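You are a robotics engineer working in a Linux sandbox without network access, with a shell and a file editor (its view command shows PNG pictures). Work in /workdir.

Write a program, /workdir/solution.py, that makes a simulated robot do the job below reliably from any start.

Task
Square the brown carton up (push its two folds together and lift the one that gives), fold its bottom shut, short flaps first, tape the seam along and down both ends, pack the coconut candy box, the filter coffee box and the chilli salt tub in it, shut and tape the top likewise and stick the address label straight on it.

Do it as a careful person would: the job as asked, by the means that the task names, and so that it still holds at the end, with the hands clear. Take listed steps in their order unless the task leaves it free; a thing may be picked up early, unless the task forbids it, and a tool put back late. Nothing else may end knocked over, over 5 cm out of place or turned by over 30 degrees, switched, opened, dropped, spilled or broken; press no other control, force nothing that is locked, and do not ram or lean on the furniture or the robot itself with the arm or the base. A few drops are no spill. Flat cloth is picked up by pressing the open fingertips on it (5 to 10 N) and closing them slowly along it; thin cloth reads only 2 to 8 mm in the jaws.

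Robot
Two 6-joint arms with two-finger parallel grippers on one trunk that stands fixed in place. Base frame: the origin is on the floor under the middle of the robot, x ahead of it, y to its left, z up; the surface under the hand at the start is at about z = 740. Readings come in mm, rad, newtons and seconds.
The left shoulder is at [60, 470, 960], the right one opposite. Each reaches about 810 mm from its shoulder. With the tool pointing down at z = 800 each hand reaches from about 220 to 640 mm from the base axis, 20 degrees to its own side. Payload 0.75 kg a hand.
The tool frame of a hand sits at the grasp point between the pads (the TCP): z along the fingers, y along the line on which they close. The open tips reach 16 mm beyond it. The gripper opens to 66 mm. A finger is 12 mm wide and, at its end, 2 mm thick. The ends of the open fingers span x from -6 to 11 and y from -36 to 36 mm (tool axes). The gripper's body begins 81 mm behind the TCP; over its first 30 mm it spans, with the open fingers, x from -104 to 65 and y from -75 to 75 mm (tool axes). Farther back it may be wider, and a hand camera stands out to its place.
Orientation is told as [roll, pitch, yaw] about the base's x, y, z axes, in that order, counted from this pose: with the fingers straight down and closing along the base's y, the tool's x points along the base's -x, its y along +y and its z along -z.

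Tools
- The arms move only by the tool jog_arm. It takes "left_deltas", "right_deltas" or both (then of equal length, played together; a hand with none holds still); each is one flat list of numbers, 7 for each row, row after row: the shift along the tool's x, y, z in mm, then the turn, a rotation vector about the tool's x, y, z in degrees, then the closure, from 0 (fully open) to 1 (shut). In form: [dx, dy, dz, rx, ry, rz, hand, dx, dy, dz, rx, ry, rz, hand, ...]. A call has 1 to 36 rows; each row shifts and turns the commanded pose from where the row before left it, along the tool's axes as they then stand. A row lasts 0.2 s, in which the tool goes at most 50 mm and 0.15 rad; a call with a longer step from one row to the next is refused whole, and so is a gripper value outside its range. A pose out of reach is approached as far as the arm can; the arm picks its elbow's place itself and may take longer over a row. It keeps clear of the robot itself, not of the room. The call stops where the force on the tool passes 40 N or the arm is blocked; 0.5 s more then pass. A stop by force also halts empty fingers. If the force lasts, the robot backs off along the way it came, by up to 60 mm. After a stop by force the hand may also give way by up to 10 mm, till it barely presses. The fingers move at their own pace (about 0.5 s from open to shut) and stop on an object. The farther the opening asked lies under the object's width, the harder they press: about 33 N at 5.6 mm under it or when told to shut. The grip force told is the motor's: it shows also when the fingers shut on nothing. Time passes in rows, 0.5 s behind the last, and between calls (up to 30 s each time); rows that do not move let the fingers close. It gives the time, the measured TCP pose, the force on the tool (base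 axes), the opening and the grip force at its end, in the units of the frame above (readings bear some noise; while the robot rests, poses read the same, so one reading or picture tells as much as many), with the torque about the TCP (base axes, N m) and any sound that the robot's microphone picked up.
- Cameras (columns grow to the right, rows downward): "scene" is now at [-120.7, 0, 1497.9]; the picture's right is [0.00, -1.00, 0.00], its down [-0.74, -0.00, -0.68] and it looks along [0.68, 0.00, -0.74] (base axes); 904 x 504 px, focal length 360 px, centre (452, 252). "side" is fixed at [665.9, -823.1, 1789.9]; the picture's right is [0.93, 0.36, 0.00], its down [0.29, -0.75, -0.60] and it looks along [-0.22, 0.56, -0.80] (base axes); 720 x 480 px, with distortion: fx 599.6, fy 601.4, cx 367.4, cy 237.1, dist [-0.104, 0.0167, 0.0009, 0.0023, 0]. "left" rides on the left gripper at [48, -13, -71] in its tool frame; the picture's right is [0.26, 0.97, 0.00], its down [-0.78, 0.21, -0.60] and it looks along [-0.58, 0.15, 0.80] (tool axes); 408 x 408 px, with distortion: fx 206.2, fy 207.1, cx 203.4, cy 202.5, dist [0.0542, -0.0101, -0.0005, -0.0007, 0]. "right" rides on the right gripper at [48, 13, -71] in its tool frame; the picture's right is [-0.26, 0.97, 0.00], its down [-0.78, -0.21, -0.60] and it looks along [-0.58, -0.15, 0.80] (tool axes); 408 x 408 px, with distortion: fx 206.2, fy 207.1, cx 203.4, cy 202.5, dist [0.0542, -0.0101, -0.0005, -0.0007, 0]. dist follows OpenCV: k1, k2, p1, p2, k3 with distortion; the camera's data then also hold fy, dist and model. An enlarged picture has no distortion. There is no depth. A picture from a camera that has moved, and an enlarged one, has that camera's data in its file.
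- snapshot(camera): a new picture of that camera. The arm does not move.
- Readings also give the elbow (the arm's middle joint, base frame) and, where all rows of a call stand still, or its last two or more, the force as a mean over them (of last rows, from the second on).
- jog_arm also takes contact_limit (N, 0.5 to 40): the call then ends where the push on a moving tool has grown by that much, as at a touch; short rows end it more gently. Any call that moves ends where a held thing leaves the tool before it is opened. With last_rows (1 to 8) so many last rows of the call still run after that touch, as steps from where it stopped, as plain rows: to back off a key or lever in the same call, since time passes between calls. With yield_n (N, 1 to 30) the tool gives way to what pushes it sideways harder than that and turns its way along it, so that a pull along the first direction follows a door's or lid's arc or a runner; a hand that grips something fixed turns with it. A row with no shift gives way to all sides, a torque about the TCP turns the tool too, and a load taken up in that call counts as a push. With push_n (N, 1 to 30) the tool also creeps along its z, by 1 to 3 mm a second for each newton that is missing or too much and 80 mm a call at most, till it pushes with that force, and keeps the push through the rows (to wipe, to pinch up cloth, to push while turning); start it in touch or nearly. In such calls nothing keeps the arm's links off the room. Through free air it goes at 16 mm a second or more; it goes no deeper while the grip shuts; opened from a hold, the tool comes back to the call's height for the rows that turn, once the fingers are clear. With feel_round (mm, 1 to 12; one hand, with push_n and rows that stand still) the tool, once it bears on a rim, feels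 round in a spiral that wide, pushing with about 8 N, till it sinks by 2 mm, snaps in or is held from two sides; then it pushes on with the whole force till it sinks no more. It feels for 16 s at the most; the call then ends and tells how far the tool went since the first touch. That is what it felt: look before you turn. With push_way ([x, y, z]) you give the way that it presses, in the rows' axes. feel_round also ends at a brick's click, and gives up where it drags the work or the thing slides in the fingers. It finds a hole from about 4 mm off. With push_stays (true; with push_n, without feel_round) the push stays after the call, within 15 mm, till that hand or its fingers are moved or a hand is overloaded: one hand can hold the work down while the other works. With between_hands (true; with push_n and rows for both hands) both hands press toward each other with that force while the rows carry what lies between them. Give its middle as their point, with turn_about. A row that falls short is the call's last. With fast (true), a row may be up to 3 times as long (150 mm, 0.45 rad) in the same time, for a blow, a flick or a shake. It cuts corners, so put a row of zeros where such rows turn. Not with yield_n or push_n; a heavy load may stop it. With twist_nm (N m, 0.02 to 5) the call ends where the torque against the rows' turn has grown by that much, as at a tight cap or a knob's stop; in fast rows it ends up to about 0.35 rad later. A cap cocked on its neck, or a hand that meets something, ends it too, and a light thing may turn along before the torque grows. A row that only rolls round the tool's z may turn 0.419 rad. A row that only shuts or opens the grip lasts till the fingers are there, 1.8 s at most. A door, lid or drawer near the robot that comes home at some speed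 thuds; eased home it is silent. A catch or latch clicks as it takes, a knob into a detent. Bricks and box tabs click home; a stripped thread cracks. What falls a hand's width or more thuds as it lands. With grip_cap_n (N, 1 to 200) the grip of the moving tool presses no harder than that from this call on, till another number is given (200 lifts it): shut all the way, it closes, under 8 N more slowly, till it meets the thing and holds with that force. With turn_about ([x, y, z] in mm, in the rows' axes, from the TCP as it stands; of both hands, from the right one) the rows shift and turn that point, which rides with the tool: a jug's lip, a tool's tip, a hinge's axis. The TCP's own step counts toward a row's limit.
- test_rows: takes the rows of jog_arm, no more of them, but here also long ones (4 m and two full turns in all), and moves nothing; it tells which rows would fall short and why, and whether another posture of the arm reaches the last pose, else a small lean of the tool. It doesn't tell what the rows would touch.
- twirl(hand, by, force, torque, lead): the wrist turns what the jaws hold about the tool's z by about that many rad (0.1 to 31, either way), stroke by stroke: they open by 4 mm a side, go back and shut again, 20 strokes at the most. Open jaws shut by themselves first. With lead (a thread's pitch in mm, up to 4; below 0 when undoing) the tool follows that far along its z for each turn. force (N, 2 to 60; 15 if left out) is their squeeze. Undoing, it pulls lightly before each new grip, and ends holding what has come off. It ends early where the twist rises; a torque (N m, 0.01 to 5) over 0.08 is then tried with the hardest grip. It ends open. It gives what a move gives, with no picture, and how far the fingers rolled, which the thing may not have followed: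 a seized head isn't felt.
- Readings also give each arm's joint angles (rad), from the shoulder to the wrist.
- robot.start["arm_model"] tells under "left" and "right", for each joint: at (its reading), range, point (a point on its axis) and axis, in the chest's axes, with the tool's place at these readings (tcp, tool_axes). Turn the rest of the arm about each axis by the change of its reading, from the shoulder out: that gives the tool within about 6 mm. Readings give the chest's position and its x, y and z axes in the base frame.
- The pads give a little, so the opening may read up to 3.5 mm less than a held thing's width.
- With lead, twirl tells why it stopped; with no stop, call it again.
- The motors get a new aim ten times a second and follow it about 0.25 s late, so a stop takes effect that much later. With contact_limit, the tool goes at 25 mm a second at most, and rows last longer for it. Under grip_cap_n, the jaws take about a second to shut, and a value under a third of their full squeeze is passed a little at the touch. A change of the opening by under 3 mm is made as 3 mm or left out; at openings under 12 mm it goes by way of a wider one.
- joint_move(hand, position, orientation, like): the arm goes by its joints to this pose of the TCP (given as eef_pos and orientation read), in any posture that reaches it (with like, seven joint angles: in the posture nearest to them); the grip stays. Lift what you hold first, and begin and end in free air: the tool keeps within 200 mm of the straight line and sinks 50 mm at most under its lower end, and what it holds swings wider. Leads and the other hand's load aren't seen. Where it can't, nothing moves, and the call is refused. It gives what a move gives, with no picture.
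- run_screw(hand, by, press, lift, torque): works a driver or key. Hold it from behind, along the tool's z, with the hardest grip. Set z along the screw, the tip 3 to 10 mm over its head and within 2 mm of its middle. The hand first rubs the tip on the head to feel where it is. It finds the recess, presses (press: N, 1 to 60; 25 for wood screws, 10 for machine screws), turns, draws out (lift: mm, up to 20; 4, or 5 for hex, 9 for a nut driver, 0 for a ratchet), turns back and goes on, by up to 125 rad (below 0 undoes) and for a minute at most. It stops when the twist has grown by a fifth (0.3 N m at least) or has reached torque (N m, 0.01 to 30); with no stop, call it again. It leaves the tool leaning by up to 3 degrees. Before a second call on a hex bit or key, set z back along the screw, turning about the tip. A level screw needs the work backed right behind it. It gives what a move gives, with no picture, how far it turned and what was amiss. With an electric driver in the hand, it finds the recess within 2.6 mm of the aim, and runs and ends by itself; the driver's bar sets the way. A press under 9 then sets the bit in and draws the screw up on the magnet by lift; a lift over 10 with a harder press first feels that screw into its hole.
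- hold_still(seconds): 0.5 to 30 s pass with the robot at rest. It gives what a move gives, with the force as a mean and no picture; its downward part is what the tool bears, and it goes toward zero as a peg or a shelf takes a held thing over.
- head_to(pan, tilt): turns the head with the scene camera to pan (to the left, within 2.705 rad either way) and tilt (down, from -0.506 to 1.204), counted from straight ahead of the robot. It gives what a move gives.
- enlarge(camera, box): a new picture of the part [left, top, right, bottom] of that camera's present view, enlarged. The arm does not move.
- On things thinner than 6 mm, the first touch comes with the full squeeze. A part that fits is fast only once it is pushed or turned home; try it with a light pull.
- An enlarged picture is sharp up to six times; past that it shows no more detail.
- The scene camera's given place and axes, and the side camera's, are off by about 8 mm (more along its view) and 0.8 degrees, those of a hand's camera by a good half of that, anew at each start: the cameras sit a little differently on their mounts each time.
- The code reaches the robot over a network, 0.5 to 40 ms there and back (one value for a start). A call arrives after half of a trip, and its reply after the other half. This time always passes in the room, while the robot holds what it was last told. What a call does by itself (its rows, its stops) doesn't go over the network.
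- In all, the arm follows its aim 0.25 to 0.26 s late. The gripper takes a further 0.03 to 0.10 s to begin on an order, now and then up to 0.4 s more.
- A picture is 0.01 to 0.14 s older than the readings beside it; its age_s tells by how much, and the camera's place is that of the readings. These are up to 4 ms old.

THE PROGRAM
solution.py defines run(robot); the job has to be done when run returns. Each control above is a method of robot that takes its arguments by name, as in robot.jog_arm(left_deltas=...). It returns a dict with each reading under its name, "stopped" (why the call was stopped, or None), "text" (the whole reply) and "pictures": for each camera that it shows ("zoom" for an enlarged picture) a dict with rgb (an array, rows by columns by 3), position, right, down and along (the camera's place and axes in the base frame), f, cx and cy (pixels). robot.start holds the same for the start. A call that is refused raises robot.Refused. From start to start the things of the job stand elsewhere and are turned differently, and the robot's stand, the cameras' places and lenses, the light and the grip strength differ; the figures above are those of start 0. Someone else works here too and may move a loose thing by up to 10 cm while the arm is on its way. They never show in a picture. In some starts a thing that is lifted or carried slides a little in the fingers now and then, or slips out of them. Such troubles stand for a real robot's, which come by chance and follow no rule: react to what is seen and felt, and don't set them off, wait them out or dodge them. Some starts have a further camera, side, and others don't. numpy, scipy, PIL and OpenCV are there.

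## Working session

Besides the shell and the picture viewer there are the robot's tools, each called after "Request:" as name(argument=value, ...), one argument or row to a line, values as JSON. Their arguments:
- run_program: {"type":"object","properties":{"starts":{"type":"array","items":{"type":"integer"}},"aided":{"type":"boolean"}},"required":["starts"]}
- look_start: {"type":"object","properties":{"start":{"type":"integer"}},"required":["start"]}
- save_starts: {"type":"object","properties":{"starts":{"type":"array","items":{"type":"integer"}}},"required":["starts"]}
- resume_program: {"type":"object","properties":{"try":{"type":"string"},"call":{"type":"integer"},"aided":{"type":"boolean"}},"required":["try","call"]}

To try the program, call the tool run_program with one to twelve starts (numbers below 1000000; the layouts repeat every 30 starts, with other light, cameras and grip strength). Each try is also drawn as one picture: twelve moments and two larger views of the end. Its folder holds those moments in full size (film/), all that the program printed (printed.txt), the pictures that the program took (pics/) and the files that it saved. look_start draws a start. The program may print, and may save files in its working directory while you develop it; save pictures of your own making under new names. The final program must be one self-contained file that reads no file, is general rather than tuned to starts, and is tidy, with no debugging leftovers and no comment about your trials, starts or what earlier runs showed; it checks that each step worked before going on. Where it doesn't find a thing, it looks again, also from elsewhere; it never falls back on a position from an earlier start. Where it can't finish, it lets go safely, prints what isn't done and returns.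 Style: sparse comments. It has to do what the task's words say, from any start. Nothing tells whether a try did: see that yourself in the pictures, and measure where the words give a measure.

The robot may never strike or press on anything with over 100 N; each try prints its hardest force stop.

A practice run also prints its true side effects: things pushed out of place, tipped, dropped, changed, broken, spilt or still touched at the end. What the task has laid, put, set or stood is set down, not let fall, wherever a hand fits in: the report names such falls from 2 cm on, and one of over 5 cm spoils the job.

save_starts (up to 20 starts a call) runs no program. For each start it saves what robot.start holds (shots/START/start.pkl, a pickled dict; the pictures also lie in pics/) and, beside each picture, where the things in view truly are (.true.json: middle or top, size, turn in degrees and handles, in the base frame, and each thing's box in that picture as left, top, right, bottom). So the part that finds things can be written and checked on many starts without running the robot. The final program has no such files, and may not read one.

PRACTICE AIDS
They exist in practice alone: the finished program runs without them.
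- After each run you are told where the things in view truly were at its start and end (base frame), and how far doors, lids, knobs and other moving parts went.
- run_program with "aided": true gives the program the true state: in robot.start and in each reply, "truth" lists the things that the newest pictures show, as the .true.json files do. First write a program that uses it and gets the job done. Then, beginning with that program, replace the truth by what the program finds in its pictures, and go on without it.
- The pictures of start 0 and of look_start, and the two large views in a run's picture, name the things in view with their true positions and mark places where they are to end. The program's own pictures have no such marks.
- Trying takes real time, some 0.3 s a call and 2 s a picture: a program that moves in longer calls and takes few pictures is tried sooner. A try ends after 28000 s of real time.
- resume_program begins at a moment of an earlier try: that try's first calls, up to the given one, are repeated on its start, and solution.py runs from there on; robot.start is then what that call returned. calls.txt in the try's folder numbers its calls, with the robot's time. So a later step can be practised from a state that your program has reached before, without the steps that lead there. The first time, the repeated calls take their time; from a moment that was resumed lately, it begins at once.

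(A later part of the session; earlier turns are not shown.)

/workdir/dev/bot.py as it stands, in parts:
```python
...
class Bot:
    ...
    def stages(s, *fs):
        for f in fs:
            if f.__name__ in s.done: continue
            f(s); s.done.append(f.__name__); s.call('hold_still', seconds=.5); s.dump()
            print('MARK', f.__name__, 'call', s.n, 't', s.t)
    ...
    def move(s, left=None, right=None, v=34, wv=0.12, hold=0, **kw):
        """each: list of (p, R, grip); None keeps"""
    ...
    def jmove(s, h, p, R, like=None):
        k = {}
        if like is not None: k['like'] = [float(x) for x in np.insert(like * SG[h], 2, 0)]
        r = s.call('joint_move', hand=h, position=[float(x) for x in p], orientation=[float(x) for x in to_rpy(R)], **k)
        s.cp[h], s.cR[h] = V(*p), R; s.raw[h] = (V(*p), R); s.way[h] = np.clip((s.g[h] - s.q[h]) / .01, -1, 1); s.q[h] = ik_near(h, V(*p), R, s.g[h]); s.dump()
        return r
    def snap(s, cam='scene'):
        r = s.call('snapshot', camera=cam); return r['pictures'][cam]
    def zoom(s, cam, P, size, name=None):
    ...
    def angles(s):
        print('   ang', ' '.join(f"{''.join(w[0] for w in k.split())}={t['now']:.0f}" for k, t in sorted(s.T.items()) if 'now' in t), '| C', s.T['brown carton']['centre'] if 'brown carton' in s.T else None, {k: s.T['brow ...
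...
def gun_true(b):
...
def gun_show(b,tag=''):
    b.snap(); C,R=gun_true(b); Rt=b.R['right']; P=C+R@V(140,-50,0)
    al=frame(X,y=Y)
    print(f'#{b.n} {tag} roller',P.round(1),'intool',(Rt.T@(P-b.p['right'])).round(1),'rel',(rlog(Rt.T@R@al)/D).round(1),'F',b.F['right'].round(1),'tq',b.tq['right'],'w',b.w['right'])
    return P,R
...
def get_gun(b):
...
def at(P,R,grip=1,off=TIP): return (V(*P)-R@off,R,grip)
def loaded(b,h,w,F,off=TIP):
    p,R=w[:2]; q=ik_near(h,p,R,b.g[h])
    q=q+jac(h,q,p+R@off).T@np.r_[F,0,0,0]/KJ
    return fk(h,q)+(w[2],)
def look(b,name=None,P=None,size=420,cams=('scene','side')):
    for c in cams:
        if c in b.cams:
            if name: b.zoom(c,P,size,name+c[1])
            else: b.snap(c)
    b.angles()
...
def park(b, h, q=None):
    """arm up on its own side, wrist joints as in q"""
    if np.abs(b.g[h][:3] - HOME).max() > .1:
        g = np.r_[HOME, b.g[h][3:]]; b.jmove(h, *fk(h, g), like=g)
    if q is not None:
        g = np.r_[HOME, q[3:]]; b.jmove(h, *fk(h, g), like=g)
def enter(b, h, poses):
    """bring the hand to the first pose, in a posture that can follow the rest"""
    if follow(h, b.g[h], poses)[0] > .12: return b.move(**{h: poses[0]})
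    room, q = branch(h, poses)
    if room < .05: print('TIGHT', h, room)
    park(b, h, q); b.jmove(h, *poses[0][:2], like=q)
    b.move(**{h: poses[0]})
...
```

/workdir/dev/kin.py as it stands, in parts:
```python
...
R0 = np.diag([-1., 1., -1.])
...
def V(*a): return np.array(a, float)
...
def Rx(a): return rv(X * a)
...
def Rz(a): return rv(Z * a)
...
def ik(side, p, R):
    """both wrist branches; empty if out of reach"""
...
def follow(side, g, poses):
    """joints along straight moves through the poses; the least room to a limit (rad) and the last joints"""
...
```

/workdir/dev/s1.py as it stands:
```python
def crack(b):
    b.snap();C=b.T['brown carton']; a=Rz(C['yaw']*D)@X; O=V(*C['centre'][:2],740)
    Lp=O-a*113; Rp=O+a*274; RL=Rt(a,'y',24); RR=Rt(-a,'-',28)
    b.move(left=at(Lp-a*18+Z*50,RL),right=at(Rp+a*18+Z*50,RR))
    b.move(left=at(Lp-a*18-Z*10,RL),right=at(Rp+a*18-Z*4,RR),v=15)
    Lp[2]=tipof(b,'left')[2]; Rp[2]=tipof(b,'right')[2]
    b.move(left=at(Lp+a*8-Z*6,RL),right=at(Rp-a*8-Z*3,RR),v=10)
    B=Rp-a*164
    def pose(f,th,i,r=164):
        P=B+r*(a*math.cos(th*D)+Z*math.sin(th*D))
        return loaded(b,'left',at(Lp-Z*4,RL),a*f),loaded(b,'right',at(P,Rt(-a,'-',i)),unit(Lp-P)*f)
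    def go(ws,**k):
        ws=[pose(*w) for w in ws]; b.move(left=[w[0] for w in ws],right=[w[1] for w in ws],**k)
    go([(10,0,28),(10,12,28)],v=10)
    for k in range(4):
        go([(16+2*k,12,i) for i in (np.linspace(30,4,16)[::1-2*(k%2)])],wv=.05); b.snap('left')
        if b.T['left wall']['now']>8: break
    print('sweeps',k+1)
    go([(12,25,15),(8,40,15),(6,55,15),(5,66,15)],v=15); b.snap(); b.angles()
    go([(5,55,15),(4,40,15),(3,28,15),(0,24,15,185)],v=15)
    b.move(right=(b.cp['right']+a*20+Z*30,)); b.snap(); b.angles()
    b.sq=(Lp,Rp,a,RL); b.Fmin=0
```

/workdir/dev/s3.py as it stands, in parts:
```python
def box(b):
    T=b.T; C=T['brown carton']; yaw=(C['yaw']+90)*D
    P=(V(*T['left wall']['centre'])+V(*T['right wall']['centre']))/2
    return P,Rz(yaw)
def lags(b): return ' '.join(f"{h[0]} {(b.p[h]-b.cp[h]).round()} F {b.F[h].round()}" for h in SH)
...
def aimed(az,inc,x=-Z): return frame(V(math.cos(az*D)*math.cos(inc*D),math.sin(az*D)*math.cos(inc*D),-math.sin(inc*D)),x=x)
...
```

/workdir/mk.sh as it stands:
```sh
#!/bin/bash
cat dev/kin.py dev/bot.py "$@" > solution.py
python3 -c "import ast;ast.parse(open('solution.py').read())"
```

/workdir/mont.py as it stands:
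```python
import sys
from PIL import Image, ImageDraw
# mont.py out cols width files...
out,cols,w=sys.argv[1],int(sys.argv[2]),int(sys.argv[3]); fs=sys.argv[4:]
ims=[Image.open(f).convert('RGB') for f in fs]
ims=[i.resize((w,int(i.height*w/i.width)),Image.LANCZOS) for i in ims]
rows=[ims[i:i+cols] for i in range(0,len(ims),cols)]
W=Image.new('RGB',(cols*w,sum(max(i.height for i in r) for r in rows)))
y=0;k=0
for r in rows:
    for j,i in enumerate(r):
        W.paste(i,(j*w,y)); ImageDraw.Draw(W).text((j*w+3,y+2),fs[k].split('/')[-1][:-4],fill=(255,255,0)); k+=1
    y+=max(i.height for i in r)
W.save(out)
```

View /workdir/v/a.png

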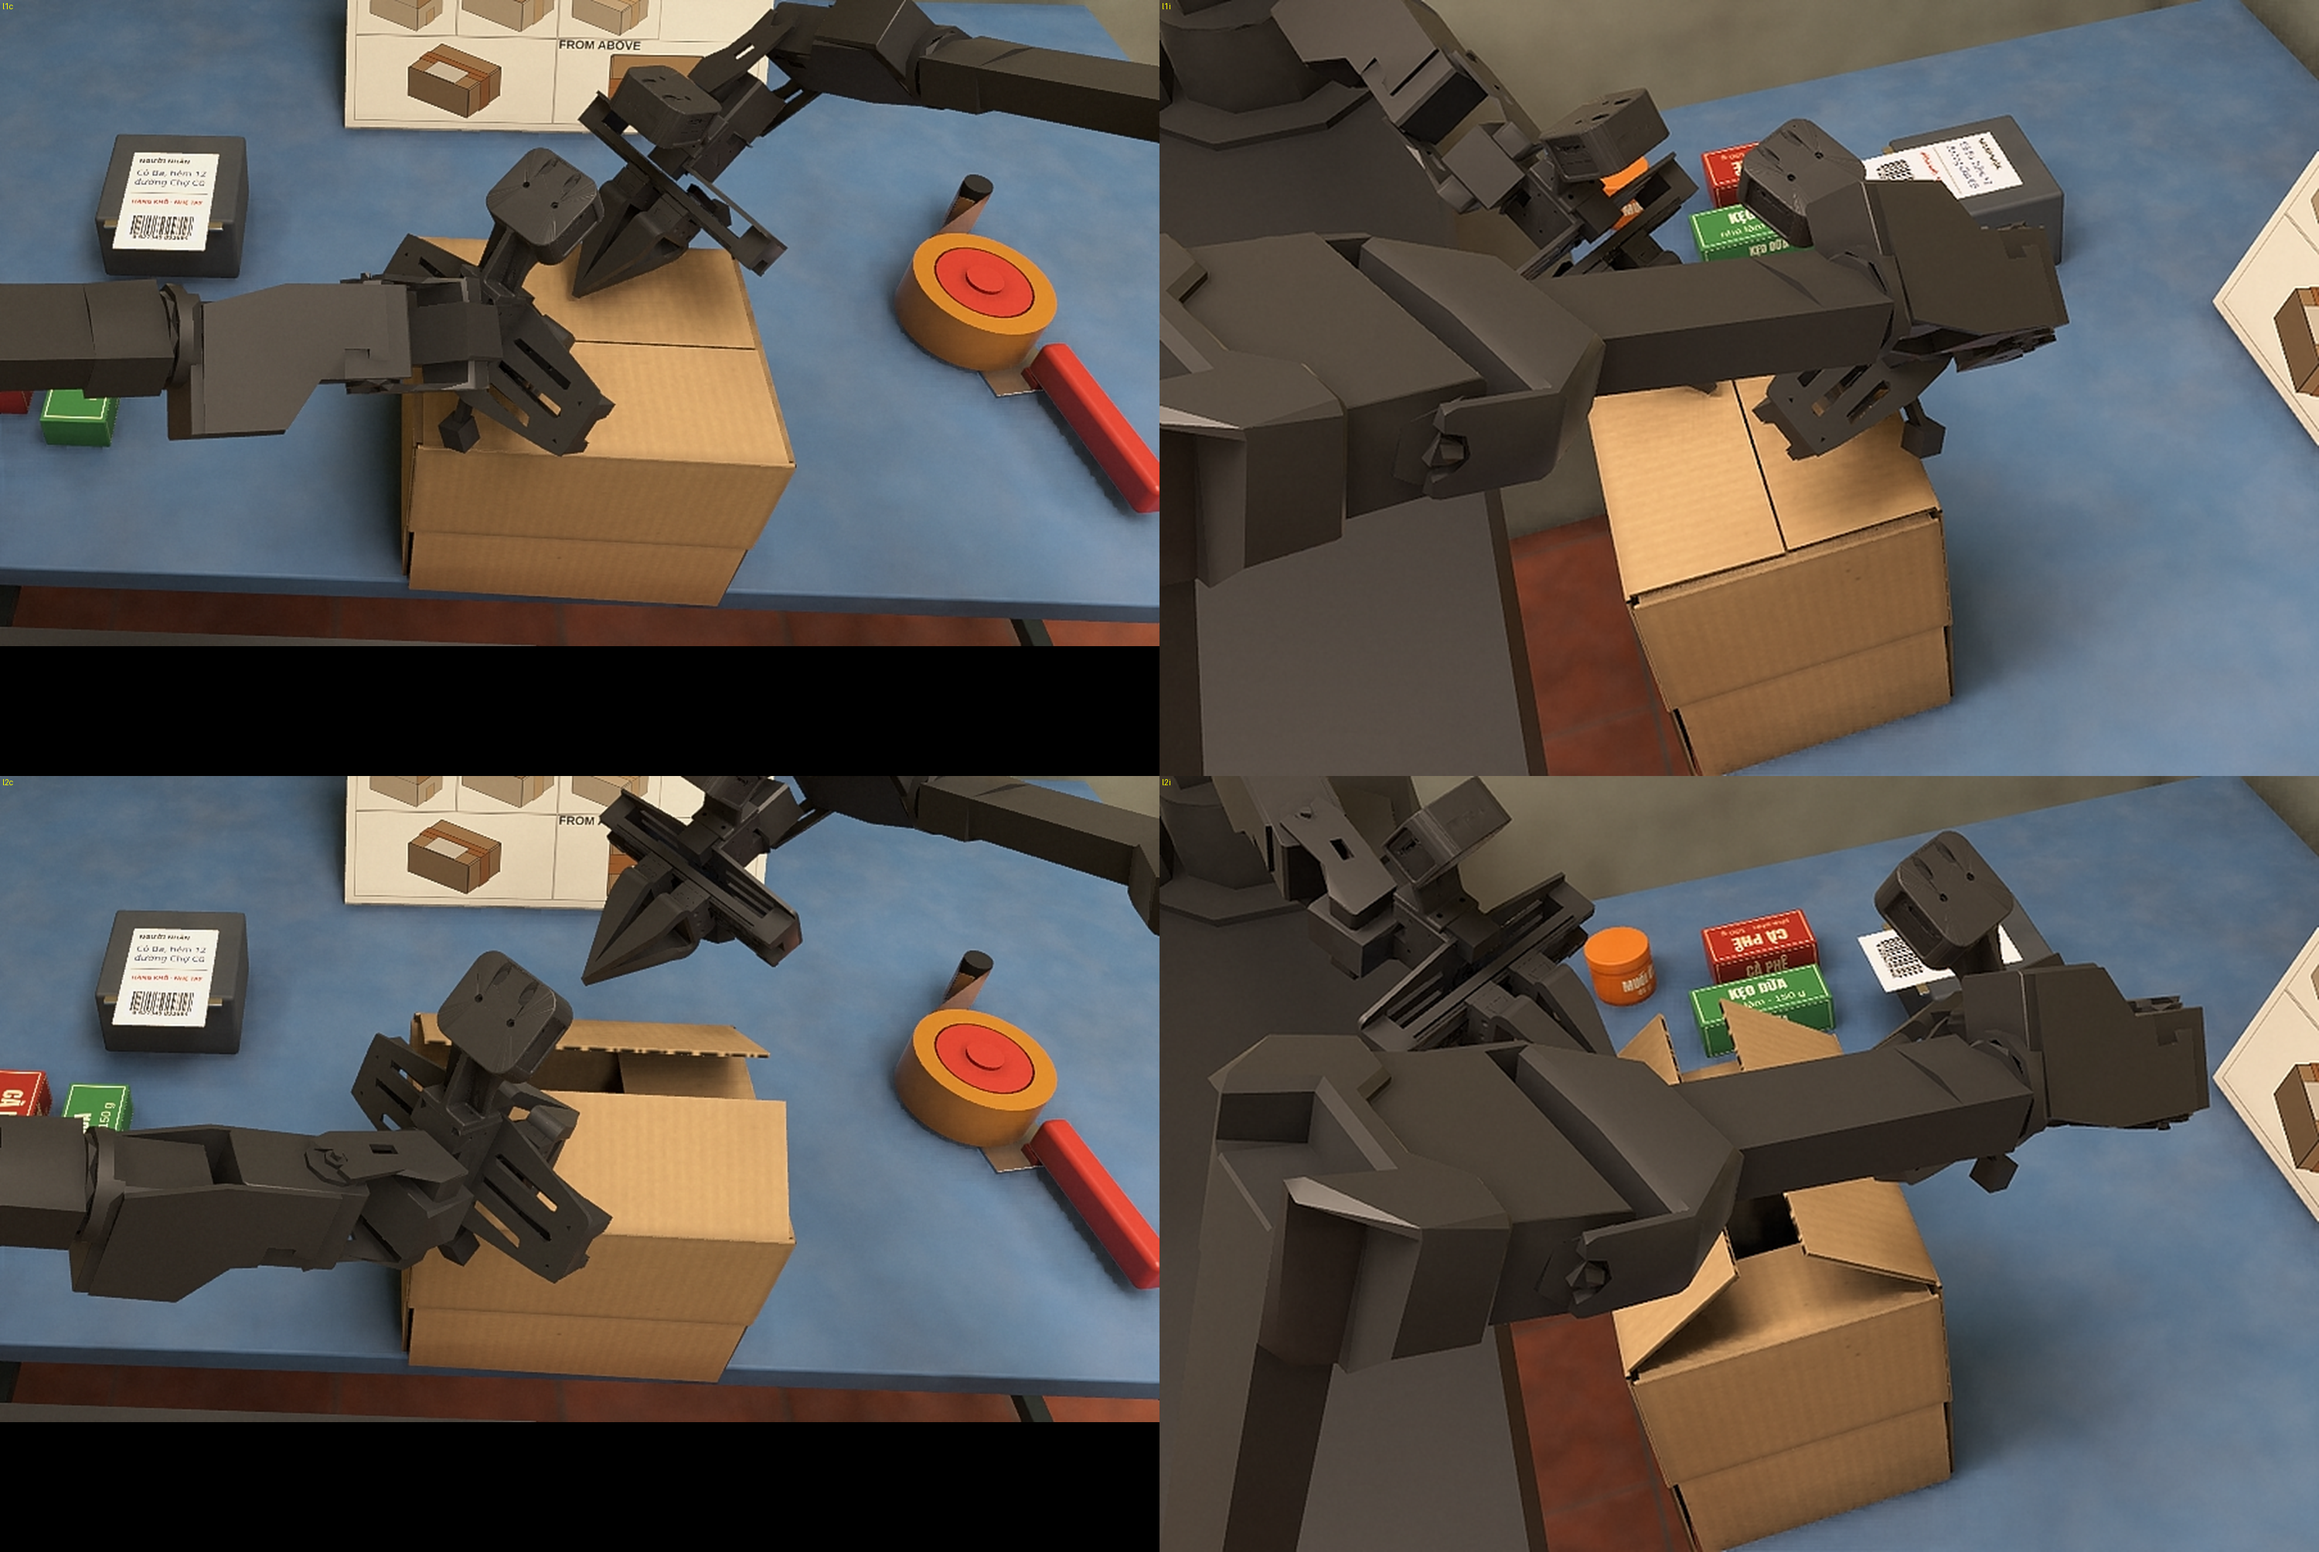

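```bash
cd /workdir
cat > dev/s4.py <<'E'
def gun(b):
    b.move(right=(b.cp['right']+Z*60,),left=(b.cp['left']+Z*40+Y*80,))
    G=b.T['red tape gun']; Rg=Rz(G['yaw']*D)
    w=(V(360,-480,950),R0,0); q=[q for q in ik('right',*w[:2]) if q[4]>0][0]
    park(b,'right',q); b.jmove('right',*w[:2],like=q)
    P,R=get_gun(b); b.roll=b.R['right'].T@(P-b.p['right'])
    b.move(right=(b.cp['right']+Z*70,))
def holdpose(b,y,z,inc=30):
    P,Rc=box(b); return at(P+Rc@Y*y+Z*(54+z),Rc@aimed(-90,inc),0)
def holdf(b):
    b.snap(); ws=[holdpose(b,75,z) for z in (80,40,0)]
    enter(b,'left',ws); b.move(left=ws[1],v=15); b.move(left=loaded(b,'left',ws[2],-Z*14),v=10,hold=2); b.snap(); print(lags(b),end=''); b.angles()
def gpose(b,P,psi,Rc=np.eye(3)):
    R=Rc@Rx(psi*D)@R0
    return at(P,R,1,b.roll)
def names(b): print([ (k,{j:t[j] for j in t if j not in ('box','name')}) for k,t in b.T.items() if 'tape' in k and 'gun' not in k])
def tape1(b):
    b.snap(); P,Rc=box(b); top=P+Z*(54+12.5)
    ws=[gpose(b,top+Rc@V(0,y,z),40,Rc) for y,z in ((-150,90),(0,90),(0,25))]
    print(follow('right',b.g['right'],ws))
    b.move(right=ws,wv=.08); Pr,R=gun_show(b,'over'); b.roll=b.R['right'].T@(Pr-b.p['right']); print(top)
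    def go(y,z,F,psi=40,tag=None):
        b.move(right=loaded(b,'right',gpose(b,top+Rc@V(0,y,z),psi,Rc),F,b.roll),v=12,wv=.06,hold=1); gun_show(b,f'{y} {z} {psi}'); b.angles(); names(b)
        if tag: look(b,tag,top-Y*40,300)
    go(0,0,-Z*8,tag='t0'); go(-40,0,-Z*8); go(-90,0,-Z*8,tag='t1')
E
cat > dev/r.py <<'E'
def run(robot):
    b=Bot(robot); b.stages(crack,square,stand,shorts,crease,longs,gun,holdf,tape1)
E
./mk.sh dev/s1.py dev/s2.py dev/s3.py dev/s4.py dev/r.py
```

```text
(no output)
```

Request:
resume_program(
  try="runs/038_start16",
  call=162,
  aided=true,
)

```text
start 16: the program ran to its end; ended at 285 s after 46 calls; force stops 0; side effects: parcel back bottom is still touched; parcel front bottom is still touched; parcel gun is still touched; picture: runs/039_start16/film.png
truly, at the start (base frame, mm): brown carton middle [450.0, -120.0, 742.0], turned -90.0 degrees; coconut candy box middle [414.0, 209.0, 757.0], turned 0.0 degrees; brown carton inside top [405.0, -120.0, 823.0], turned -90.0 degrees; filter coffee box middle [431.0, 281.0, 760.0], turned 179.0 degrees; chilli salt tub middle [314.0, 302.0, 763.0], turned 32.0 degrees; address label middle [555.0, 160.0, 815.0], turned -90.0 degrees; brown carton left bottom flap middle [363.0, -90.0, 748.0], turned to 0.0 degrees (shut 90.0, open 0.0); brown carton front bottom flap middle [359.0, -120.0, 742.0], turned to 0.0 degrees (shut 90.0, open 0.0); brown carton left wall middle [450.0, -90.0, 748.0], turned to 2.0 degrees (shut 90.0, open 0.0); brown carton back bottom flap middle [359.0, -280.0, 751.0], turned to 0.0 degrees (shut 90.0, open 0.0); brown carton left top flap middle [537.0, -90.0, 748.0], turned to 0.0 degrees (shut 90.0, open 0.0); brown carton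 back wall middle [450.0, -280.0, 751.0], turned to 178.0 degrees (shut 90.0, open 0.0); brown carton right bottom flap middle [363.0, -310.0, 745.0], turned to -0.0 degrees (shut 90.0, open 0.0); brown carton front top flap middle [541.0, -120.0, 742.0], turned to 0.0 degrees (shut 90.0, open 0.0); label feeder middle [581.0, 160.0, 777.0], turned -90.0 degrees; brown carton right wall middle [450.0, -310.0, 745.0], turned to 2.0 degrees (shut 90.0, open 0.0)
truly, at the end (base frame, mm): brown carton middle [254.0, -151.0, 867.0], turned -91.0 degrees; coconut candy box middle [414.0, 209.0, 757.0], turned 0.0 degrees; brown carton inside top [334.0, -153.0, 914.0], turned -91.0 degrees; filter coffee box middle [431.0, 281.0, 760.0], turned 179.0 degrees; chilli salt tub middle [314.0, 302.0, 763.0], turned 32.0 degrees; address label middle [555.0, 160.0, 815.0], turned -90.0 degrees; brown carton left bottom flap middle [336.0, -80.0, 905.0], turned to 105.6 degrees (shut 90.0, open 0.0); brown carton left wall middle [338.0, -41.0, 869.0], turned to 90.1 degrees (shut 90.0, open 0.0); brown carton back bottom flap middle [375.0, -153.0, 920.0], turned to 91.2 degrees (shut 90.0, open 0.0); brown carton front bottom flap middle [293.0, -152.0, 918.0], turned to 91.0 degrees (shut 90.0, open 0.0); red tape gun middle [341.0, -284.0, 1076.0], turned 98.0 degrees; brown carton back wall middle [417.0, -154.0, 871.0], turned to 89.9 degrees (shut 90.0, open 0.0); brown carton left top flap middle [340.0, -42.0, 782.0], turned to 1.2 degrees (shut 90.0, open 0.0); brown carton right bottom flap middle [333.0, -225.0, 906.0], turned to 103.9 degrees (shut 90.0, open 0.0); brown carton back top flap middle [418.0, -154.0, 780.0], turned to 1.6 degrees (shut 90.0, open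 0.0); brown carton front top flap middle [255.0, -151.0, 776.0], turned to -0.7 degrees (shut 90.0, open 0.0)
truly, parts that move: brown carton left bottom flap turns from 90 (shut) to 0 (open) degrees: 0 at the start, 0 to 105.6 on the way, 105.6 at the end; brown carton front bottom flap turns from 90 (shut) to 0 (open) degrees: 0 at the start, -1 to 91.1 on the way, 91 at the end; brown carton left wall turns from 90 (shut) to 0 (open) degrees: 2 at the start, 2 to 91.8 on the way, 90.1 at the end; brown carton back bottom flap turns from 90 (shut) to 0 (open) degrees: 0 at the start, -0.6 to 91.2 on the way, 91.2 at the end; brown carton left top flap turns from 90 (shut) to 0 (open) degrees: 0 at the start, -1.8 to 1.2 on the way, 1.2 at the end; brown carton back wall turns from 90 (shut) to 0 (open) degrees: 178 at the start, 88.2 to 178 on the way, 89.9 at the end; brown carton right bottom flap turns from 90 (shut) to 0 (open) degrees: -0 at the start, -0 to 103.9 on the way, 103.9 at the end; brown carton front top flap turns from 90 (shut) to 0 (open) degrees: 0 at the start, -0.7 to 1.4 on the way, -0.7 at the end
restored ../038_start16/state.pkl 162 ['crack', 'square', 'stand', 'shorts', 'crease', 'longs']
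#174  roller [ 615.2 -558.1  769. ] intool [-220.7  -28.    55.7] rel [  0.6 -75.3   0.3] F [-2.6 -0.1  2.4] tq [0.03 0.09 0.05] w 22.6
#177  roller [ 625.5 -562.   813.3] intool [-107.   -46.9  206.7] rel [  4.8 -24.5  -5.4] F [15.6 -1.  -1.9] tq [-0.03  0.13 -0.12] w 21.8
#179  roller [ 603.8 -563.7  799.2] intool [ 13.4 -43.1 237.7] rel [ 2.9  7.1 -7.4] F [13.5 -3.1 -1.9] tq [-0.07  0.35 -0.09] w 21.8
#181  roller [ 572.8 -572.   793.3] intool [ 17.8 -46.3 236.2] rel [ 3.3  7.6 -3.1] F [-12.3   0.7  -9.3] tq [0.   0.   0.09] w 21.8
#183  roller [ 505.6 -585.7  791.4] intool [ 16.4 -49.4 234.2] rel [ 3.9  7.2 -1.9] F [-14.6   2.3  -8.9] tq [ 0.04 -0.09  0.08] w 21.8
MARK gun call 185 t 260.1
l [ 3. -8. 28.] F [ 3. -4. 16.] r [ 1.  0. -4.] F [-9.  1. -8.]   ang bbf=91 btf=2 bw=90 fbf=91 ftf=-1 lbf=105 ltf=1 lw=90 rbf=104 rtf=0 rw=90 | C [254.0, -151.0, 867.0] {'yaw': -91.0, 'tilt': 89}
MARK holdf call 194 t 273.7
(np.float64(0.15409589509146793), array([ 0.26, -0.19,  1.56,  0.67,  1.55,  0.34]))
#197 over roller [ 342.7 -160.   940.6] intool [  8.5 -58.8 241.9] rel [ 4.7  5.4 -1.9] F [10.9  2.4  2.6] tq [-0.25  0.19  0.02] w 21.8
[ 335.5 -153.   935.5]
#199 0 0 40 roller [ 337.4 -155.5  935.6] intool [  9.3 -50.9 242.4] rel [ 2.8  5.3 -1.3] F [ 5.1 -0.6 10.7] tq [0.65 0.09 0.02] w 21.8
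   ang bbf=91 btf=2 bw=90 fbf=91 ftf=-1 lbf=106 ltf=1 lw=90 rbf=104 rtf=0 rw=90 | C [254.0, -151.0, 867.0] {'yaw': -91.0, 'tilt': 89}
[]
   ang bbf=91 btf=2 bw=90 fbf=91 ftf=-1 lbf=106 ltf=1 lw=90 rbf=104 rtf=0 rw=90 | C [254.0, -151.0, 867.0] {'yaw': -91.0, 'tilt': 89}
#203 -40 0 40 roller [ 334.2 -188.4  934.5] intool [  5.7 -46.9 243.7] rel [ 1.7  4.2 -1.3] F [6.7 3.4 7.4] tq [ 0.55 -0.06 -0.09] w 21.8
   ang bbf=91 btf=2 bw=90 fbf=91 ftf=-1 lbf=106 ltf=1 lw=90 rbf=104 rtf=0 rw=90 | C [254.0, -151.0, 867.0] {'yaw': -91.0, 'tilt': 89}
[]
#205 -90 0 40 roller [ 328.9 -237.5  935. ] intool [ 10.  -46.  243.9] rel [ 1.5  4.9 -0.6] F [3.6 2.1 4.8] tq [ 0.51 -0.1  -0.18] w 21.8
   ang bbf=91 btf=2 bw=90 fbf=91 ftf=-1 lbf=106 ltf=1 lw=90 rbf=104 rtf=0 rw=90 | C [254.0, -151.0, 867.0] {'yaw': -91.0, 'tilt': 89}
[]
   ang bbf=91 btf=2 bw=90 fbf=91 ftf=-1 lbf=106 ltf=1 lw=90 rbf=104 rtf=0 rw=90 | C [254.0, -151.0, 867.0] {'yaw': -91.0, 'tilt': 89}
MARK tape1 call 208 t 284.8
```

```bash
cd /workdir; python3 mont.py v/a.png 2 750 runs/039_start16/t0c.png runs/039_start16/t0i.png runs/039_start16/t1c.png runs/039_start16/t1i.png
```

```text
(no output)
```

View /workdir/v/a.png

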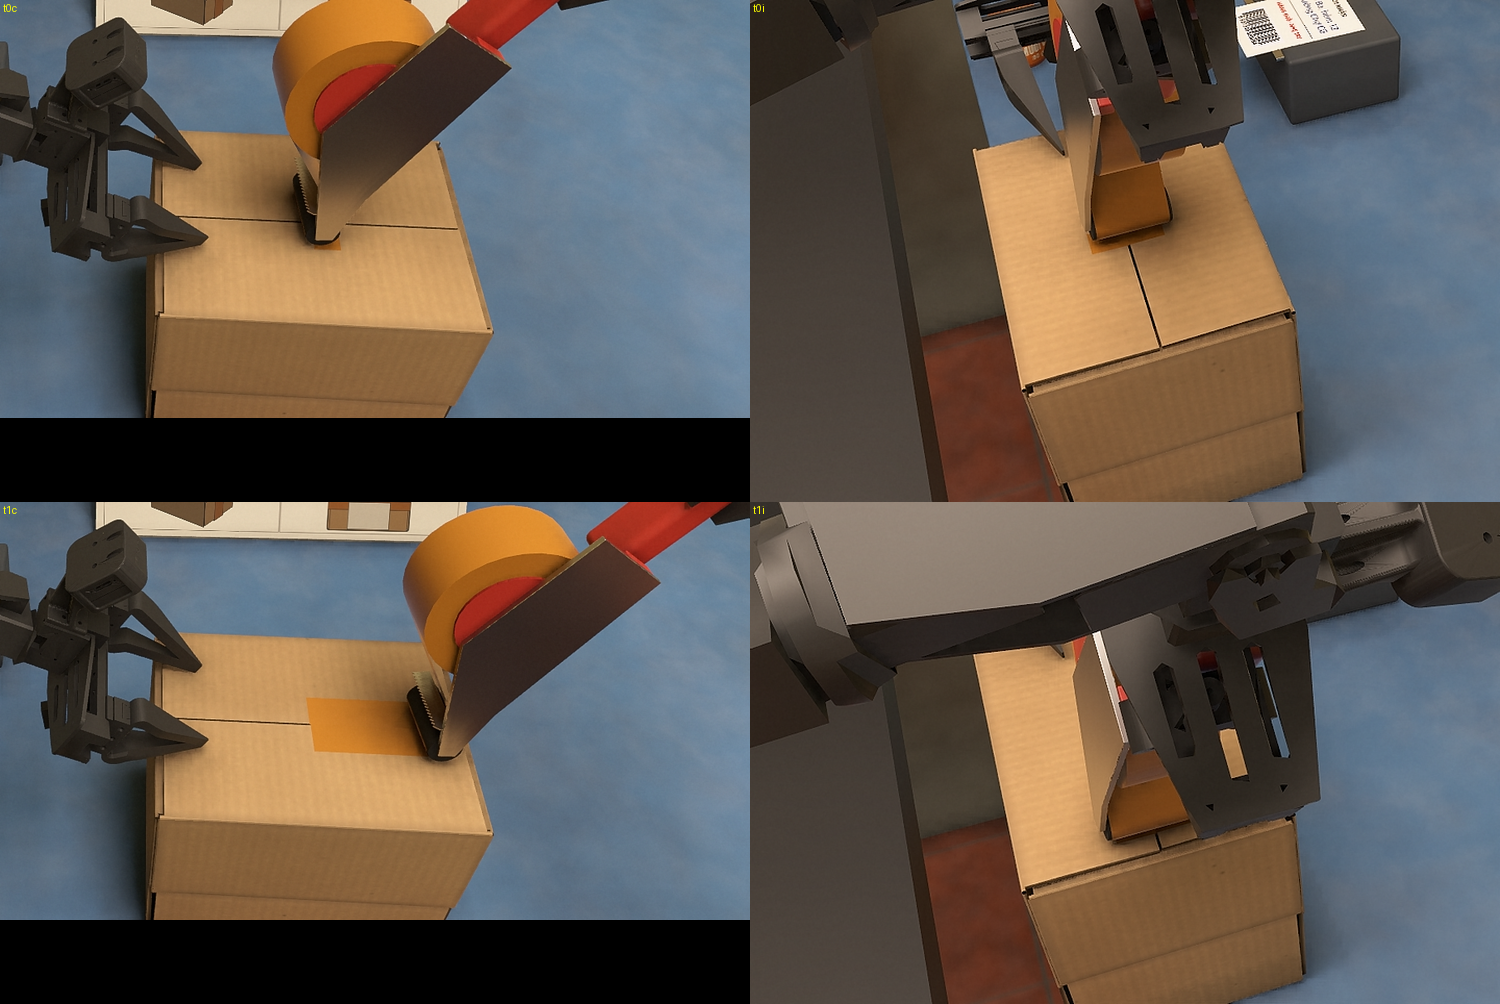

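```bash
cd /workdir
cat >> dev/s4.py <<'E'
def tgo(b,y,z,F,psi=40,tag=None,x=0,v=12):
    P,Rc=b.bx; top=P+Z*(54+12.5)
    r=b.move(right=loaded(b,'right',gpose(b,top+Rc@V(x,y,z),psi,Rc),F,b.roll),v=v,wv=.06,hold=1)
    b.snap(); C,R=gun_true(b); Pr=C+R@V(140,-50,0); P2,R2=box(b)
    print(f'#{b.n} want {y} {z} {psi} got',(R2.T@(Pr-P2-Z*66.5)).round(1),'psi %.0f'%(math.atan2(R[1,0],-R[2,0])/D),'F',b.F['right'].round(),'box',P2.round(),b.T['back bottom flap']['now'],b.T['front bottom flap']['now'],[l for l in r['text'].split('\n') if 'sound' in l.lower() or 'heard' in l.lower()])
    if tag:
        for c in ('scene','side'): b.zoom(c,top-Y*40,300,tag+c[1])
def tape2(b):
    b.bx=box(b); b.roll=V(9,-47,243)
    tgo(b,-113,0,-Z*6,50); tgo(b,-122,-4,V(0,3,-4),55); tgo(b,-126,-14,Y*3,60,'u0'); tgo(b,-126,-40,Y*3,60); tgo(b,-126,-68,Y*3,60,'u1')
    tgo(b,-126,-68,Y*3,45); tgo(b,-126,-68,Y*3,35); tgo(b,-128,-68,Y*3,25,'u2'); tgo(b,-170,-68,0*Y,25,'u3')
    b.move(left=holdpose(b,75,60),v=15); b.move(left=holdpose(b,200,60)); tgo(b,-200,50,0*Y,25,'u4',v=30)
E
cat > dev/r.py <<'E'
def run(robot):
    b=Bot(robot); b.stages(crack,square,stand,shorts,crease,longs,gun,holdf,tape1,tape2)
E
./mk.sh dev/s1.py dev/s2.py dev/s3.py dev/s4.py dev/r.py
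```

```text
(no output)
```

Request:
resume_program(
  try="runs/039_start16",
  call=208,
  aided=true,
)

```text
start 16: the program ran to its end; ended at 309 s after 33 calls; force stops 0; side effects: parcel gun is still touched; picture: runs/040_start16/film.png
truly, at the start (base frame, mm): brown carton middle [450.0, -120.0, 742.0], turned -90.0 degrees; coconut candy box middle [414.0, 209.0, 757.0], turned 0.0 degrees; brown carton inside top [405.0, -120.0, 823.0], turned -90.0 degrees; filter coffee box middle [431.0, 281.0, 760.0], turned 179.0 degrees; chilli salt tub middle [314.0, 302.0, 763.0], turned 32.0 degrees; address label middle [555.0, 160.0, 815.0], turned -90.0 degrees; brown carton left bottom flap middle [363.0, -90.0, 748.0], turned to 0.0 degrees (shut 90.0, open 0.0); brown carton front bottom flap middle [359.0, -120.0, 742.0], turned to 0.0 degrees (shut 90.0, open 0.0); brown carton left wall middle [450.0, -90.0, 748.0], turned to 2.0 degrees (shut 90.0, open 0.0); brown carton back bottom flap middle [359.0, -280.0, 751.0], turned to 0.0 degrees (shut 90.0, open 0.0); brown carton left top flap middle [537.0, -90.0, 748.0], turned to 0.0 degrees (shut 90.0, open 0.0); brown carton back wall middle [450.0, -280.0, 751.0], turned to 178.0 degrees (shut 90.0, open 0.0); brown carton right bottom flap middle [363.0, -310.0, 745.0], turned to -0.0 degrees (shut 90.0, open 0.0); brown carton front top flap middle [541.0, -120.0, 742.0], turned to 0.0 degrees (shut 90.0, open 0.0); label feeder middle [581.0, 160.0, 777.0], turned -90.0 degrees; brown carton right wall middle [450.0, -310.0, 745.0], turned to 2.0 degrees (shut 90.0, open 0.0)
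truly, at the end (base frame, mm): brown carton middle [255.0, -110.0, 866.0], turned -91.0 degrees; coconut candy box middle [414.0, 209.0, 757.0], turned 0.0 degrees; brown carton inside top [335.0, -112.0, 913.0], turned -91.0 degrees; filter coffee box middle [431.0, 281.0, 760.0], turned 179.0 degrees; chilli salt tub middle [314.0, 302.0, 763.0], turned 32.0 degrees; address label middle [555.0, 160.0, 815.0], turned -90.0 degrees; red tape gun middle [330.0, -371.0, 1134.0], turned 125.0 degrees; brown carton left wall middle [339.0, 0.0, 869.0], turned to 90.0 degrees (shut 90.0, open 0.0); brown carton left bottom flap middle [337.0, -38.0, 902.0], turned to 109.2 degrees (shut 90.0, open 0.0); brown carton back bottom flap middle [376.0, -113.0, 920.0], turned to 91.4 degrees (shut 90.0, open 0.0); brown carton front bottom flap middle [294.0, -111.0, 917.0], turned to 91.1 degrees (shut 90.0, open 0.0); brown carton left top flap middle [341.0, -8.0, 782.0], turned to 10.6 degrees (shut 90.0, open 0.0); brown carton back wall middle [418.0, -113.0, 871.0], turned to 89.9 degrees (shut 90.0, open 0.0); brown carton right bottom flap middle [334.0, -185.0, 903.0], turned to 108.0 degrees (shut 90.0, open 0.0); brown carton back top flap middle [420.0, -113.0, 780.0], turned to 1.1 degrees (shut 90.0, open 0.0); brown carton front top flap middle [256.0, -110.0, 775.0], turned to -1.9 degrees (shut 90.0, open 0.0)
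truly, parts that move: brown carton left bottom flap turns from 90 (shut) to 0 (open) degrees: 0 at the start, 0 to 114.8 on the way, 109.2 at the end; brown carton front bottom flap turns from 90 (shut) to 0 (open) degrees: 0 at the start, 0 to 91.1 on the way, 91.1 at the end; brown carton left wall turns from 90 (shut) to 0 (open) degrees: 2 at the start, 2 to 90.1 on the way, 90 at the end; brown carton back bottom flap turns from 90 (shut) to 0 (open) degrees: 0 at the start, 0 to 91.8 on the way, 91.4 at the end; brown carton left top flap turns from 90 (shut) to 0 (open) degrees: 0 at the start, 0 to 25.5 on the way, 10.6 at the end; brown carton back wall turns from 90 (shut) to 0 (open) degrees: 178 at the start, 89.8 to 178 on the way, 89.9 at the end; brown carton right bottom flap turns from 90 (shut) to 0 (open) degrees: -0 at the start, -0 to 113.5 on the way, 108 at the end; brown carton front top flap turns from 90 (shut) to 0 (open) degrees: 0 at the start, -1.9 to 0 on the way, -1.9 at the end
restored ../039_start16/state.pkl 208 ['crack', 'square', 'stand', 'shorts', 'crease', 'longs', 'gun', 'holdf', 'tape1']
#210 want -113 0 50 got [ -12.  -119.3   -5.2] psi 48 F [ 1. -2.  7.] box [ 336. -153.  869.] 91.2 91.1 ['heard: rip']
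#212 want -122 -4 55 got [ -13.  -120.3   -6. ] psi 54 F [ 1. -2.  6.] box [ 336. -153.  869.] 91.2 91.1 []
#214 want -126 -14 60 got [ -12.  -118.7   -4.8] psi 60 F [ 2. -3.  5.] box [ 336. -153.  869.] 91.2 91.1 []
#218 want -126 -40 60 got [ -12.6 -113.5   -6.7] psi 66 F [  0. -13.  16.] box [ 336. -148.  869.] 91.2 91.1 []
#220 want -126 -68 60 got [ -14.  -118.2   -5.8] psi 71 F [ -1. -14.  20.] box [ 334. -132.  868.] 91.2 91.1 []
#224 want -126 -68 45 got [ -10.7 -117.8   -5. ] psi 57 F [ -5. -14.  18.] box [ 334. -119.  867.] 91.6 91.1 []
#226 want -126 -68 35 got [ -11.7 -115.8   -4.7] psi 46 F [ -5. -12.  22.] box [ 332. -111.  866.] 91.8 91.1 []
#228 want -128 -68 25 got [ -29.2 -187.9  -61.4] psi 18 F [-6. -2. -9.] box [ 336. -111.  868.] 91.8 91.1 []
#232 want -170 -68 25 got [ -29.2 -242.7  -64.7] psi 17 F [ 9.  1. -1.] box [ 336. -111.  868.] 91.8 91.1 ['heard: snap']
#238 want -200 50 25 got [ -32.8 -266.5   52.3] psi 17 F [ -9.   2. -13.] box [ 336. -112.  869.] 91.4 91.1 []
MARK tape2 call 241 t 308.8
```

```bash
cd /workdir; r=runs/040_start16; python3 mont.py v/a.png 3 600 $r/u0c.png $r/u1c.png $r/u2c.png $r/u3c.png $r/u4c.png $r/u4i.png
```

```text
(no output)
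```

View /workdir/v/a.png

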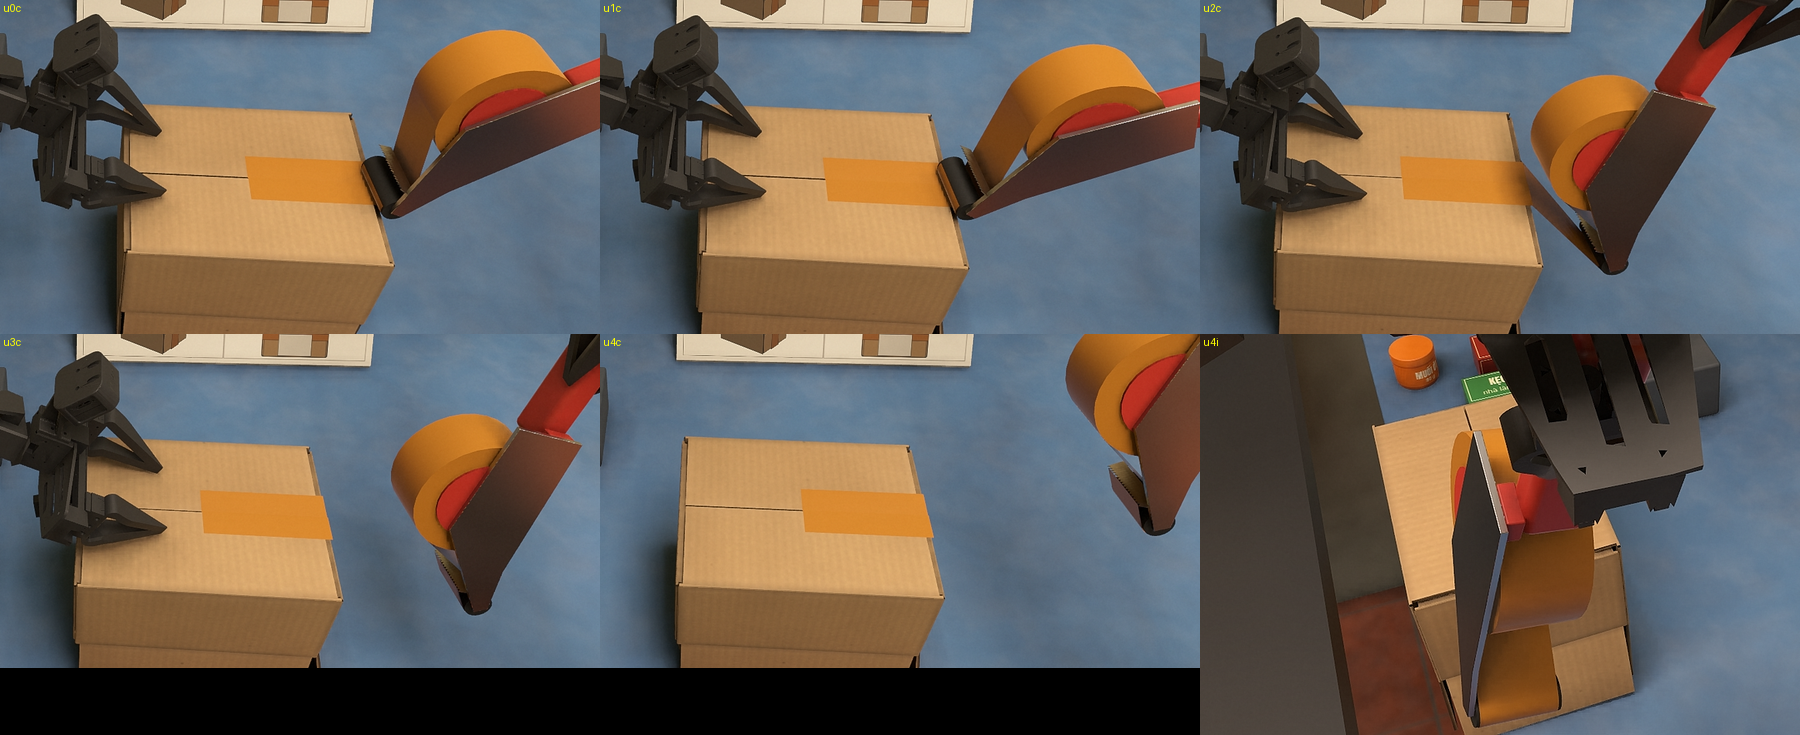

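```bash
cd /workdir
cat >> dev/s4.py <<'E'
def tape3(b):
    b.bx=box(b); b.roll=V(9,-47,243)
    tgo(b,-110,0,-Z*4,50,x=8); tgo(b,-140,-2,0*Z,55,x=8); tgo(b,-142,-62,0*Y,60,x=8); tgo(b,-135,-62,0*Y,60,'u0',x=8); tgo(b,-126,-62,Y*2,60,x=8); tgo(b,-126,-62,Y*5,60,'u1',x=8)
    tgo(b,-135,-62,0*Y,45,x=8); tgo(b,-135,-62,0*Y,35,x=8); tgo(b,-140,-62,0*Y,25,'u2',x=8); tgo(b,-180,-62,0*Y,25,x=8); tgo(b,-260,-42,0*Y,25,'u3',x=8)
    b.move(left=holdpose(b,75,60),v=15); b.move(left=holdpose(b,200,60)); tgo(b,-200,50,0*Y,40,v=30);  tgo(b,20,30,0*Y,40,v=30,x=-10)
    tgo(b,20,0,-Z*3,40,'u4',x=-10); tgo(b,90,0,-Z*3,40,'u5',x=-10); tgo(b,90,40,0*Z,40,'u6',x=-10);
E
cat > dev/r.py <<'E'
def run(robot):
    b=Bot(robot); b.stages(crack,square,stand,shorts,crease,longs,gun,holdf,tape1,tape3)
E
./mk.sh dev/s1.py dev/s2.py dev/s3.py dev/s4.py dev/r.py
```

```text
(no output)
```

Request:
resume_program(
  try="runs/039_start16",
  call=208,
  aided=true,
)

```text
start 16: the program ran to its end; ended at 321 s after 49 calls; force stops 0; side effects: parcel gun is still touched; picture: runs/041_start16/film.png
truly, at the start (base frame, mm): brown carton middle [450.0, -120.0, 742.0], turned -90.0 degrees; coconut candy box middle [414.0, 209.0, 757.0], turned 0.0 degrees; brown carton inside top [405.0, -120.0, 823.0], turned -90.0 degrees; filter coffee box middle [431.0, 281.0, 760.0], turned 179.0 degrees; chilli salt tub middle [314.0, 302.0, 763.0], turned 32.0 degrees; address label middle [555.0, 160.0, 815.0], turned -90.0 degrees; brown carton left bottom flap middle [363.0, -90.0, 748.0], turned to 0.0 degrees (shut 90.0, open 0.0); brown carton front bottom flap middle [359.0, -120.0, 742.0], turned to 0.0 degrees (shut 90.0, open 0.0); brown carton left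 wall middle [450.0, -90.0, 748.0], turned to 2.0 degrees (shut 90.0, open 0.0); brown carton back bottom flap middle [359.0, -280.0, 751.0], turned to 0.0 degrees (shut 90.0, open 0.0); brown carton left top flap middle [537.0, -90.0, 748.0], turned to 0.0 degrees (shut 90.0, open 0.0); brown carton back wall middle [450.0, -280.0, 751.0], turned to 178.0 degrees (shut 90.0, open 0.0); brown carton right bottom flap middle [363.0, -310.0, 745.0], turned to -0.0 degrees (shut 90.0, open 0.0); brown carton front top flap middle [541.0, -120.0, 742.0], turned to 0.0 degrees (shut 90.0, open 0.0); label feeder middle [581.0, 160.0, 777.0], turned -90.0 degrees; brown carton right wall middle [450.0, -310.0, 745.0], turned to 2.0 degrees (shut 90.0, open 0.0)
truly, at the end (base frame, mm): brown carton middle [253.0, -151.0, 867.0], turned -91.0 degrees; coconut candy box middle [414.0, 209.0, 757.0], turned 0.0 degrees; brown carton inside top [334.0, -153.0, 914.0], turned -91.0 degrees; filter coffee box middle [431.0, 281.0, 760.0], turned 179.0 degrees; chilli salt tub middle [314.0, 302.0, 763.0], turned 32.0 degrees; address label middle [555.0, 160.0, 815.0], turned -90.0 degrees; red tape gun middle [342.0, -113.0, 1106.0], turned 96.0 degrees; brown carton left wall middle [338.0, -41.0, 869.0], turned to 90.1 degrees (shut 90.0, open 0.0); brown carton left bottom flap middle [336.0, -80.0, 905.0], turned to 105.3 degrees (shut 90.0, open 0.0); brown carton back bottom flap middle [375.0, -153.0, 920.0], turned to 91.2 degrees (shut 90.0, open 0.0); brown carton front bottom flap middle [293.0, -152.0, 918.0], turned to 91.1 degrees (shut 90.0, open 0.0); brown carton back wall middle [417.0, -154.0, 871.0], turned to 89.9 degrees (shut 90.0, open 0.0); brown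 carton right bottom flap middle [332.0, -225.0, 906.0], turned to 104.0 degrees (shut 90.0, open 0.0); brown carton right wall middle [333.0, -264.0, 869.0], turned to 90.1 degrees (shut 90.0, open 0.0); brown carton back top flap middle [418.0, -154.0, 780.0], turned to 1.5 degrees (shut 90.0, open 0.0); brown carton front top flap middle [255.0, -151.0, 776.0], turned to -0.7 degrees (shut 90.0, open 0.0)
truly, parts that move: brown carton left bottom flap turns from 90 (shut) to 0 (open) degrees: 0 at the start, 0 to 105.3 on the way, 105.3 at the end; brown carton front bottom flap turns from 90 (shut) to 0 (open) degrees: 0 at the start, 0 to 91.1 on the way, 91.1 at the end; brown carton left wall turns from 90 (shut) to 0 (open) degrees: 2 at the start, 2 to 90.1 on the way, 90.1 at the end; brown carton back bottom flap turns from 90 (shut) to 0 (open) degrees: 0 at the start, 0 to 91.2 on the way, 91.2 at the end; brown carton left top flap turns from 90 (shut) to 0 (open) degrees: 0 at the start, 0 to 1.6 on the way, 1.6 at the end; brown carton back wall turns from 90 (shut) to 0 (open) degrees: 178 at the start, 89.9 to 178 on the way, 89.9 at the end; brown carton right bottom flap turns from 90 (shut) to 0 (open) degrees: -0 at the start, -0 to 104 on the way, 104 at the end; brown carton front top flap turns from 90 (shut) to 0 (open) degrees: 0 at the start, -0.7 to 0 on the way, -0.7 at the end
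restored ../039_start16/state.pkl 208 ['crack', 'square', 'stand', 'shorts', 'crease', 'longs', 'gun', 'holdf', 'tape1']
#210 want -110 0 50 got [  -7.9 -107.5   -0.1] psi 49 F [1. 1. 6.] box [ 336. -153.  869.] 91.2 91.1 ['heard: rip']
#212 want -140 -2 55 got [ -12.3 -150.9  -14.5] psi 50 F [1. 1. 1.] box [ 336. -152.  869.] 91.2 91.1 []
#214 want -142 -62 60 got [ -15.6 -149.4  -72.9] psi 56 F [ 2. -0.  0.] box [ 336. -152.  869.] 91.2 91.1 []
#216 want -135 -62 60 got [ -20.2 -142.3  -75.3] psi 56 F [ 7. -6. -4.] box [ 336. -152.  869.] 91.2 91.1 []
#220 want -126 -62 60 got [ -21.  -130.9  -72.6] psi 56 F [ 6. -4. -4.] box [ 336. -152.  869.] 91.2 91.1 []
#222 want -126 -62 60 got [ -21.1 -127.9  -71.6] psi 56 F [ 7. -7. -6.] box [ 336. -152.  869.] 91.2 91.1 []
#226 want -135 -62 45 got [ -10.2 -153.6  -77.3] psi 38 F [  0.  -1. -10.] box [ 336. -152.  869.] 91.2 91.1 []
#228 want -135 -62 35 got [  -2.1 -153.8  -73.3] psi 29 F [ 1. -3. -9.] box [ 336. -152.  869.] 91.2 91.1 []
#230 want -140 -62 25 got [   9.1 -160.1  -66.8] psi 19 F [ -8.  -2. -10.] box [ 336. -152.  869.] 91.2 91.1 []
#234 want -180 -62 25 got [   5.9 -202.8  -66.5] psi 18 F [ 4.  2. -3.] box [ 336. -152.  869.] 91.2 91.1 ['heard: snap']
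#236 want -260 -42 25 got [  -3.8 -278.9  -45. ] psi 19 F [ -7.   3. -10.] box [ 336. -152.  869.] 91.2 91.1 []
#242 want -200 50 40 got [  -9.8 -213.9   40.9] psi 35 F [ -8.   5. -12.] box [ 336. -152.  869.] 91.2 91.1 []
#244 want 20 30 40 got [-8.7 -0.8 12.2] psi 33 F [ -8.  -3. -11.] box [ 336. -152.  869.] 91.2 91.1 []
#246 want 20 0 40 got [-6.4 14.  -1.7] psi 36 F [ 5.  2. 10.] box [ 336. -152.  869.] 91.2 91.1 ['heard: rip']
#250 want 90 0 40 got [-4.5 86.6 -1.1] psi 37 F [-6. -6. -0.] box [ 336. -152.  869.] 91.2 91.1 ['heard: rip']
#254 want 90 40 40 got [-4.1 78.8 27.4] psi 35 F [ -8.  -6. -13.] box [ 336. -152.  869.] 91.2 91.1 []
MARK tape3 call 257 t 320.7
```

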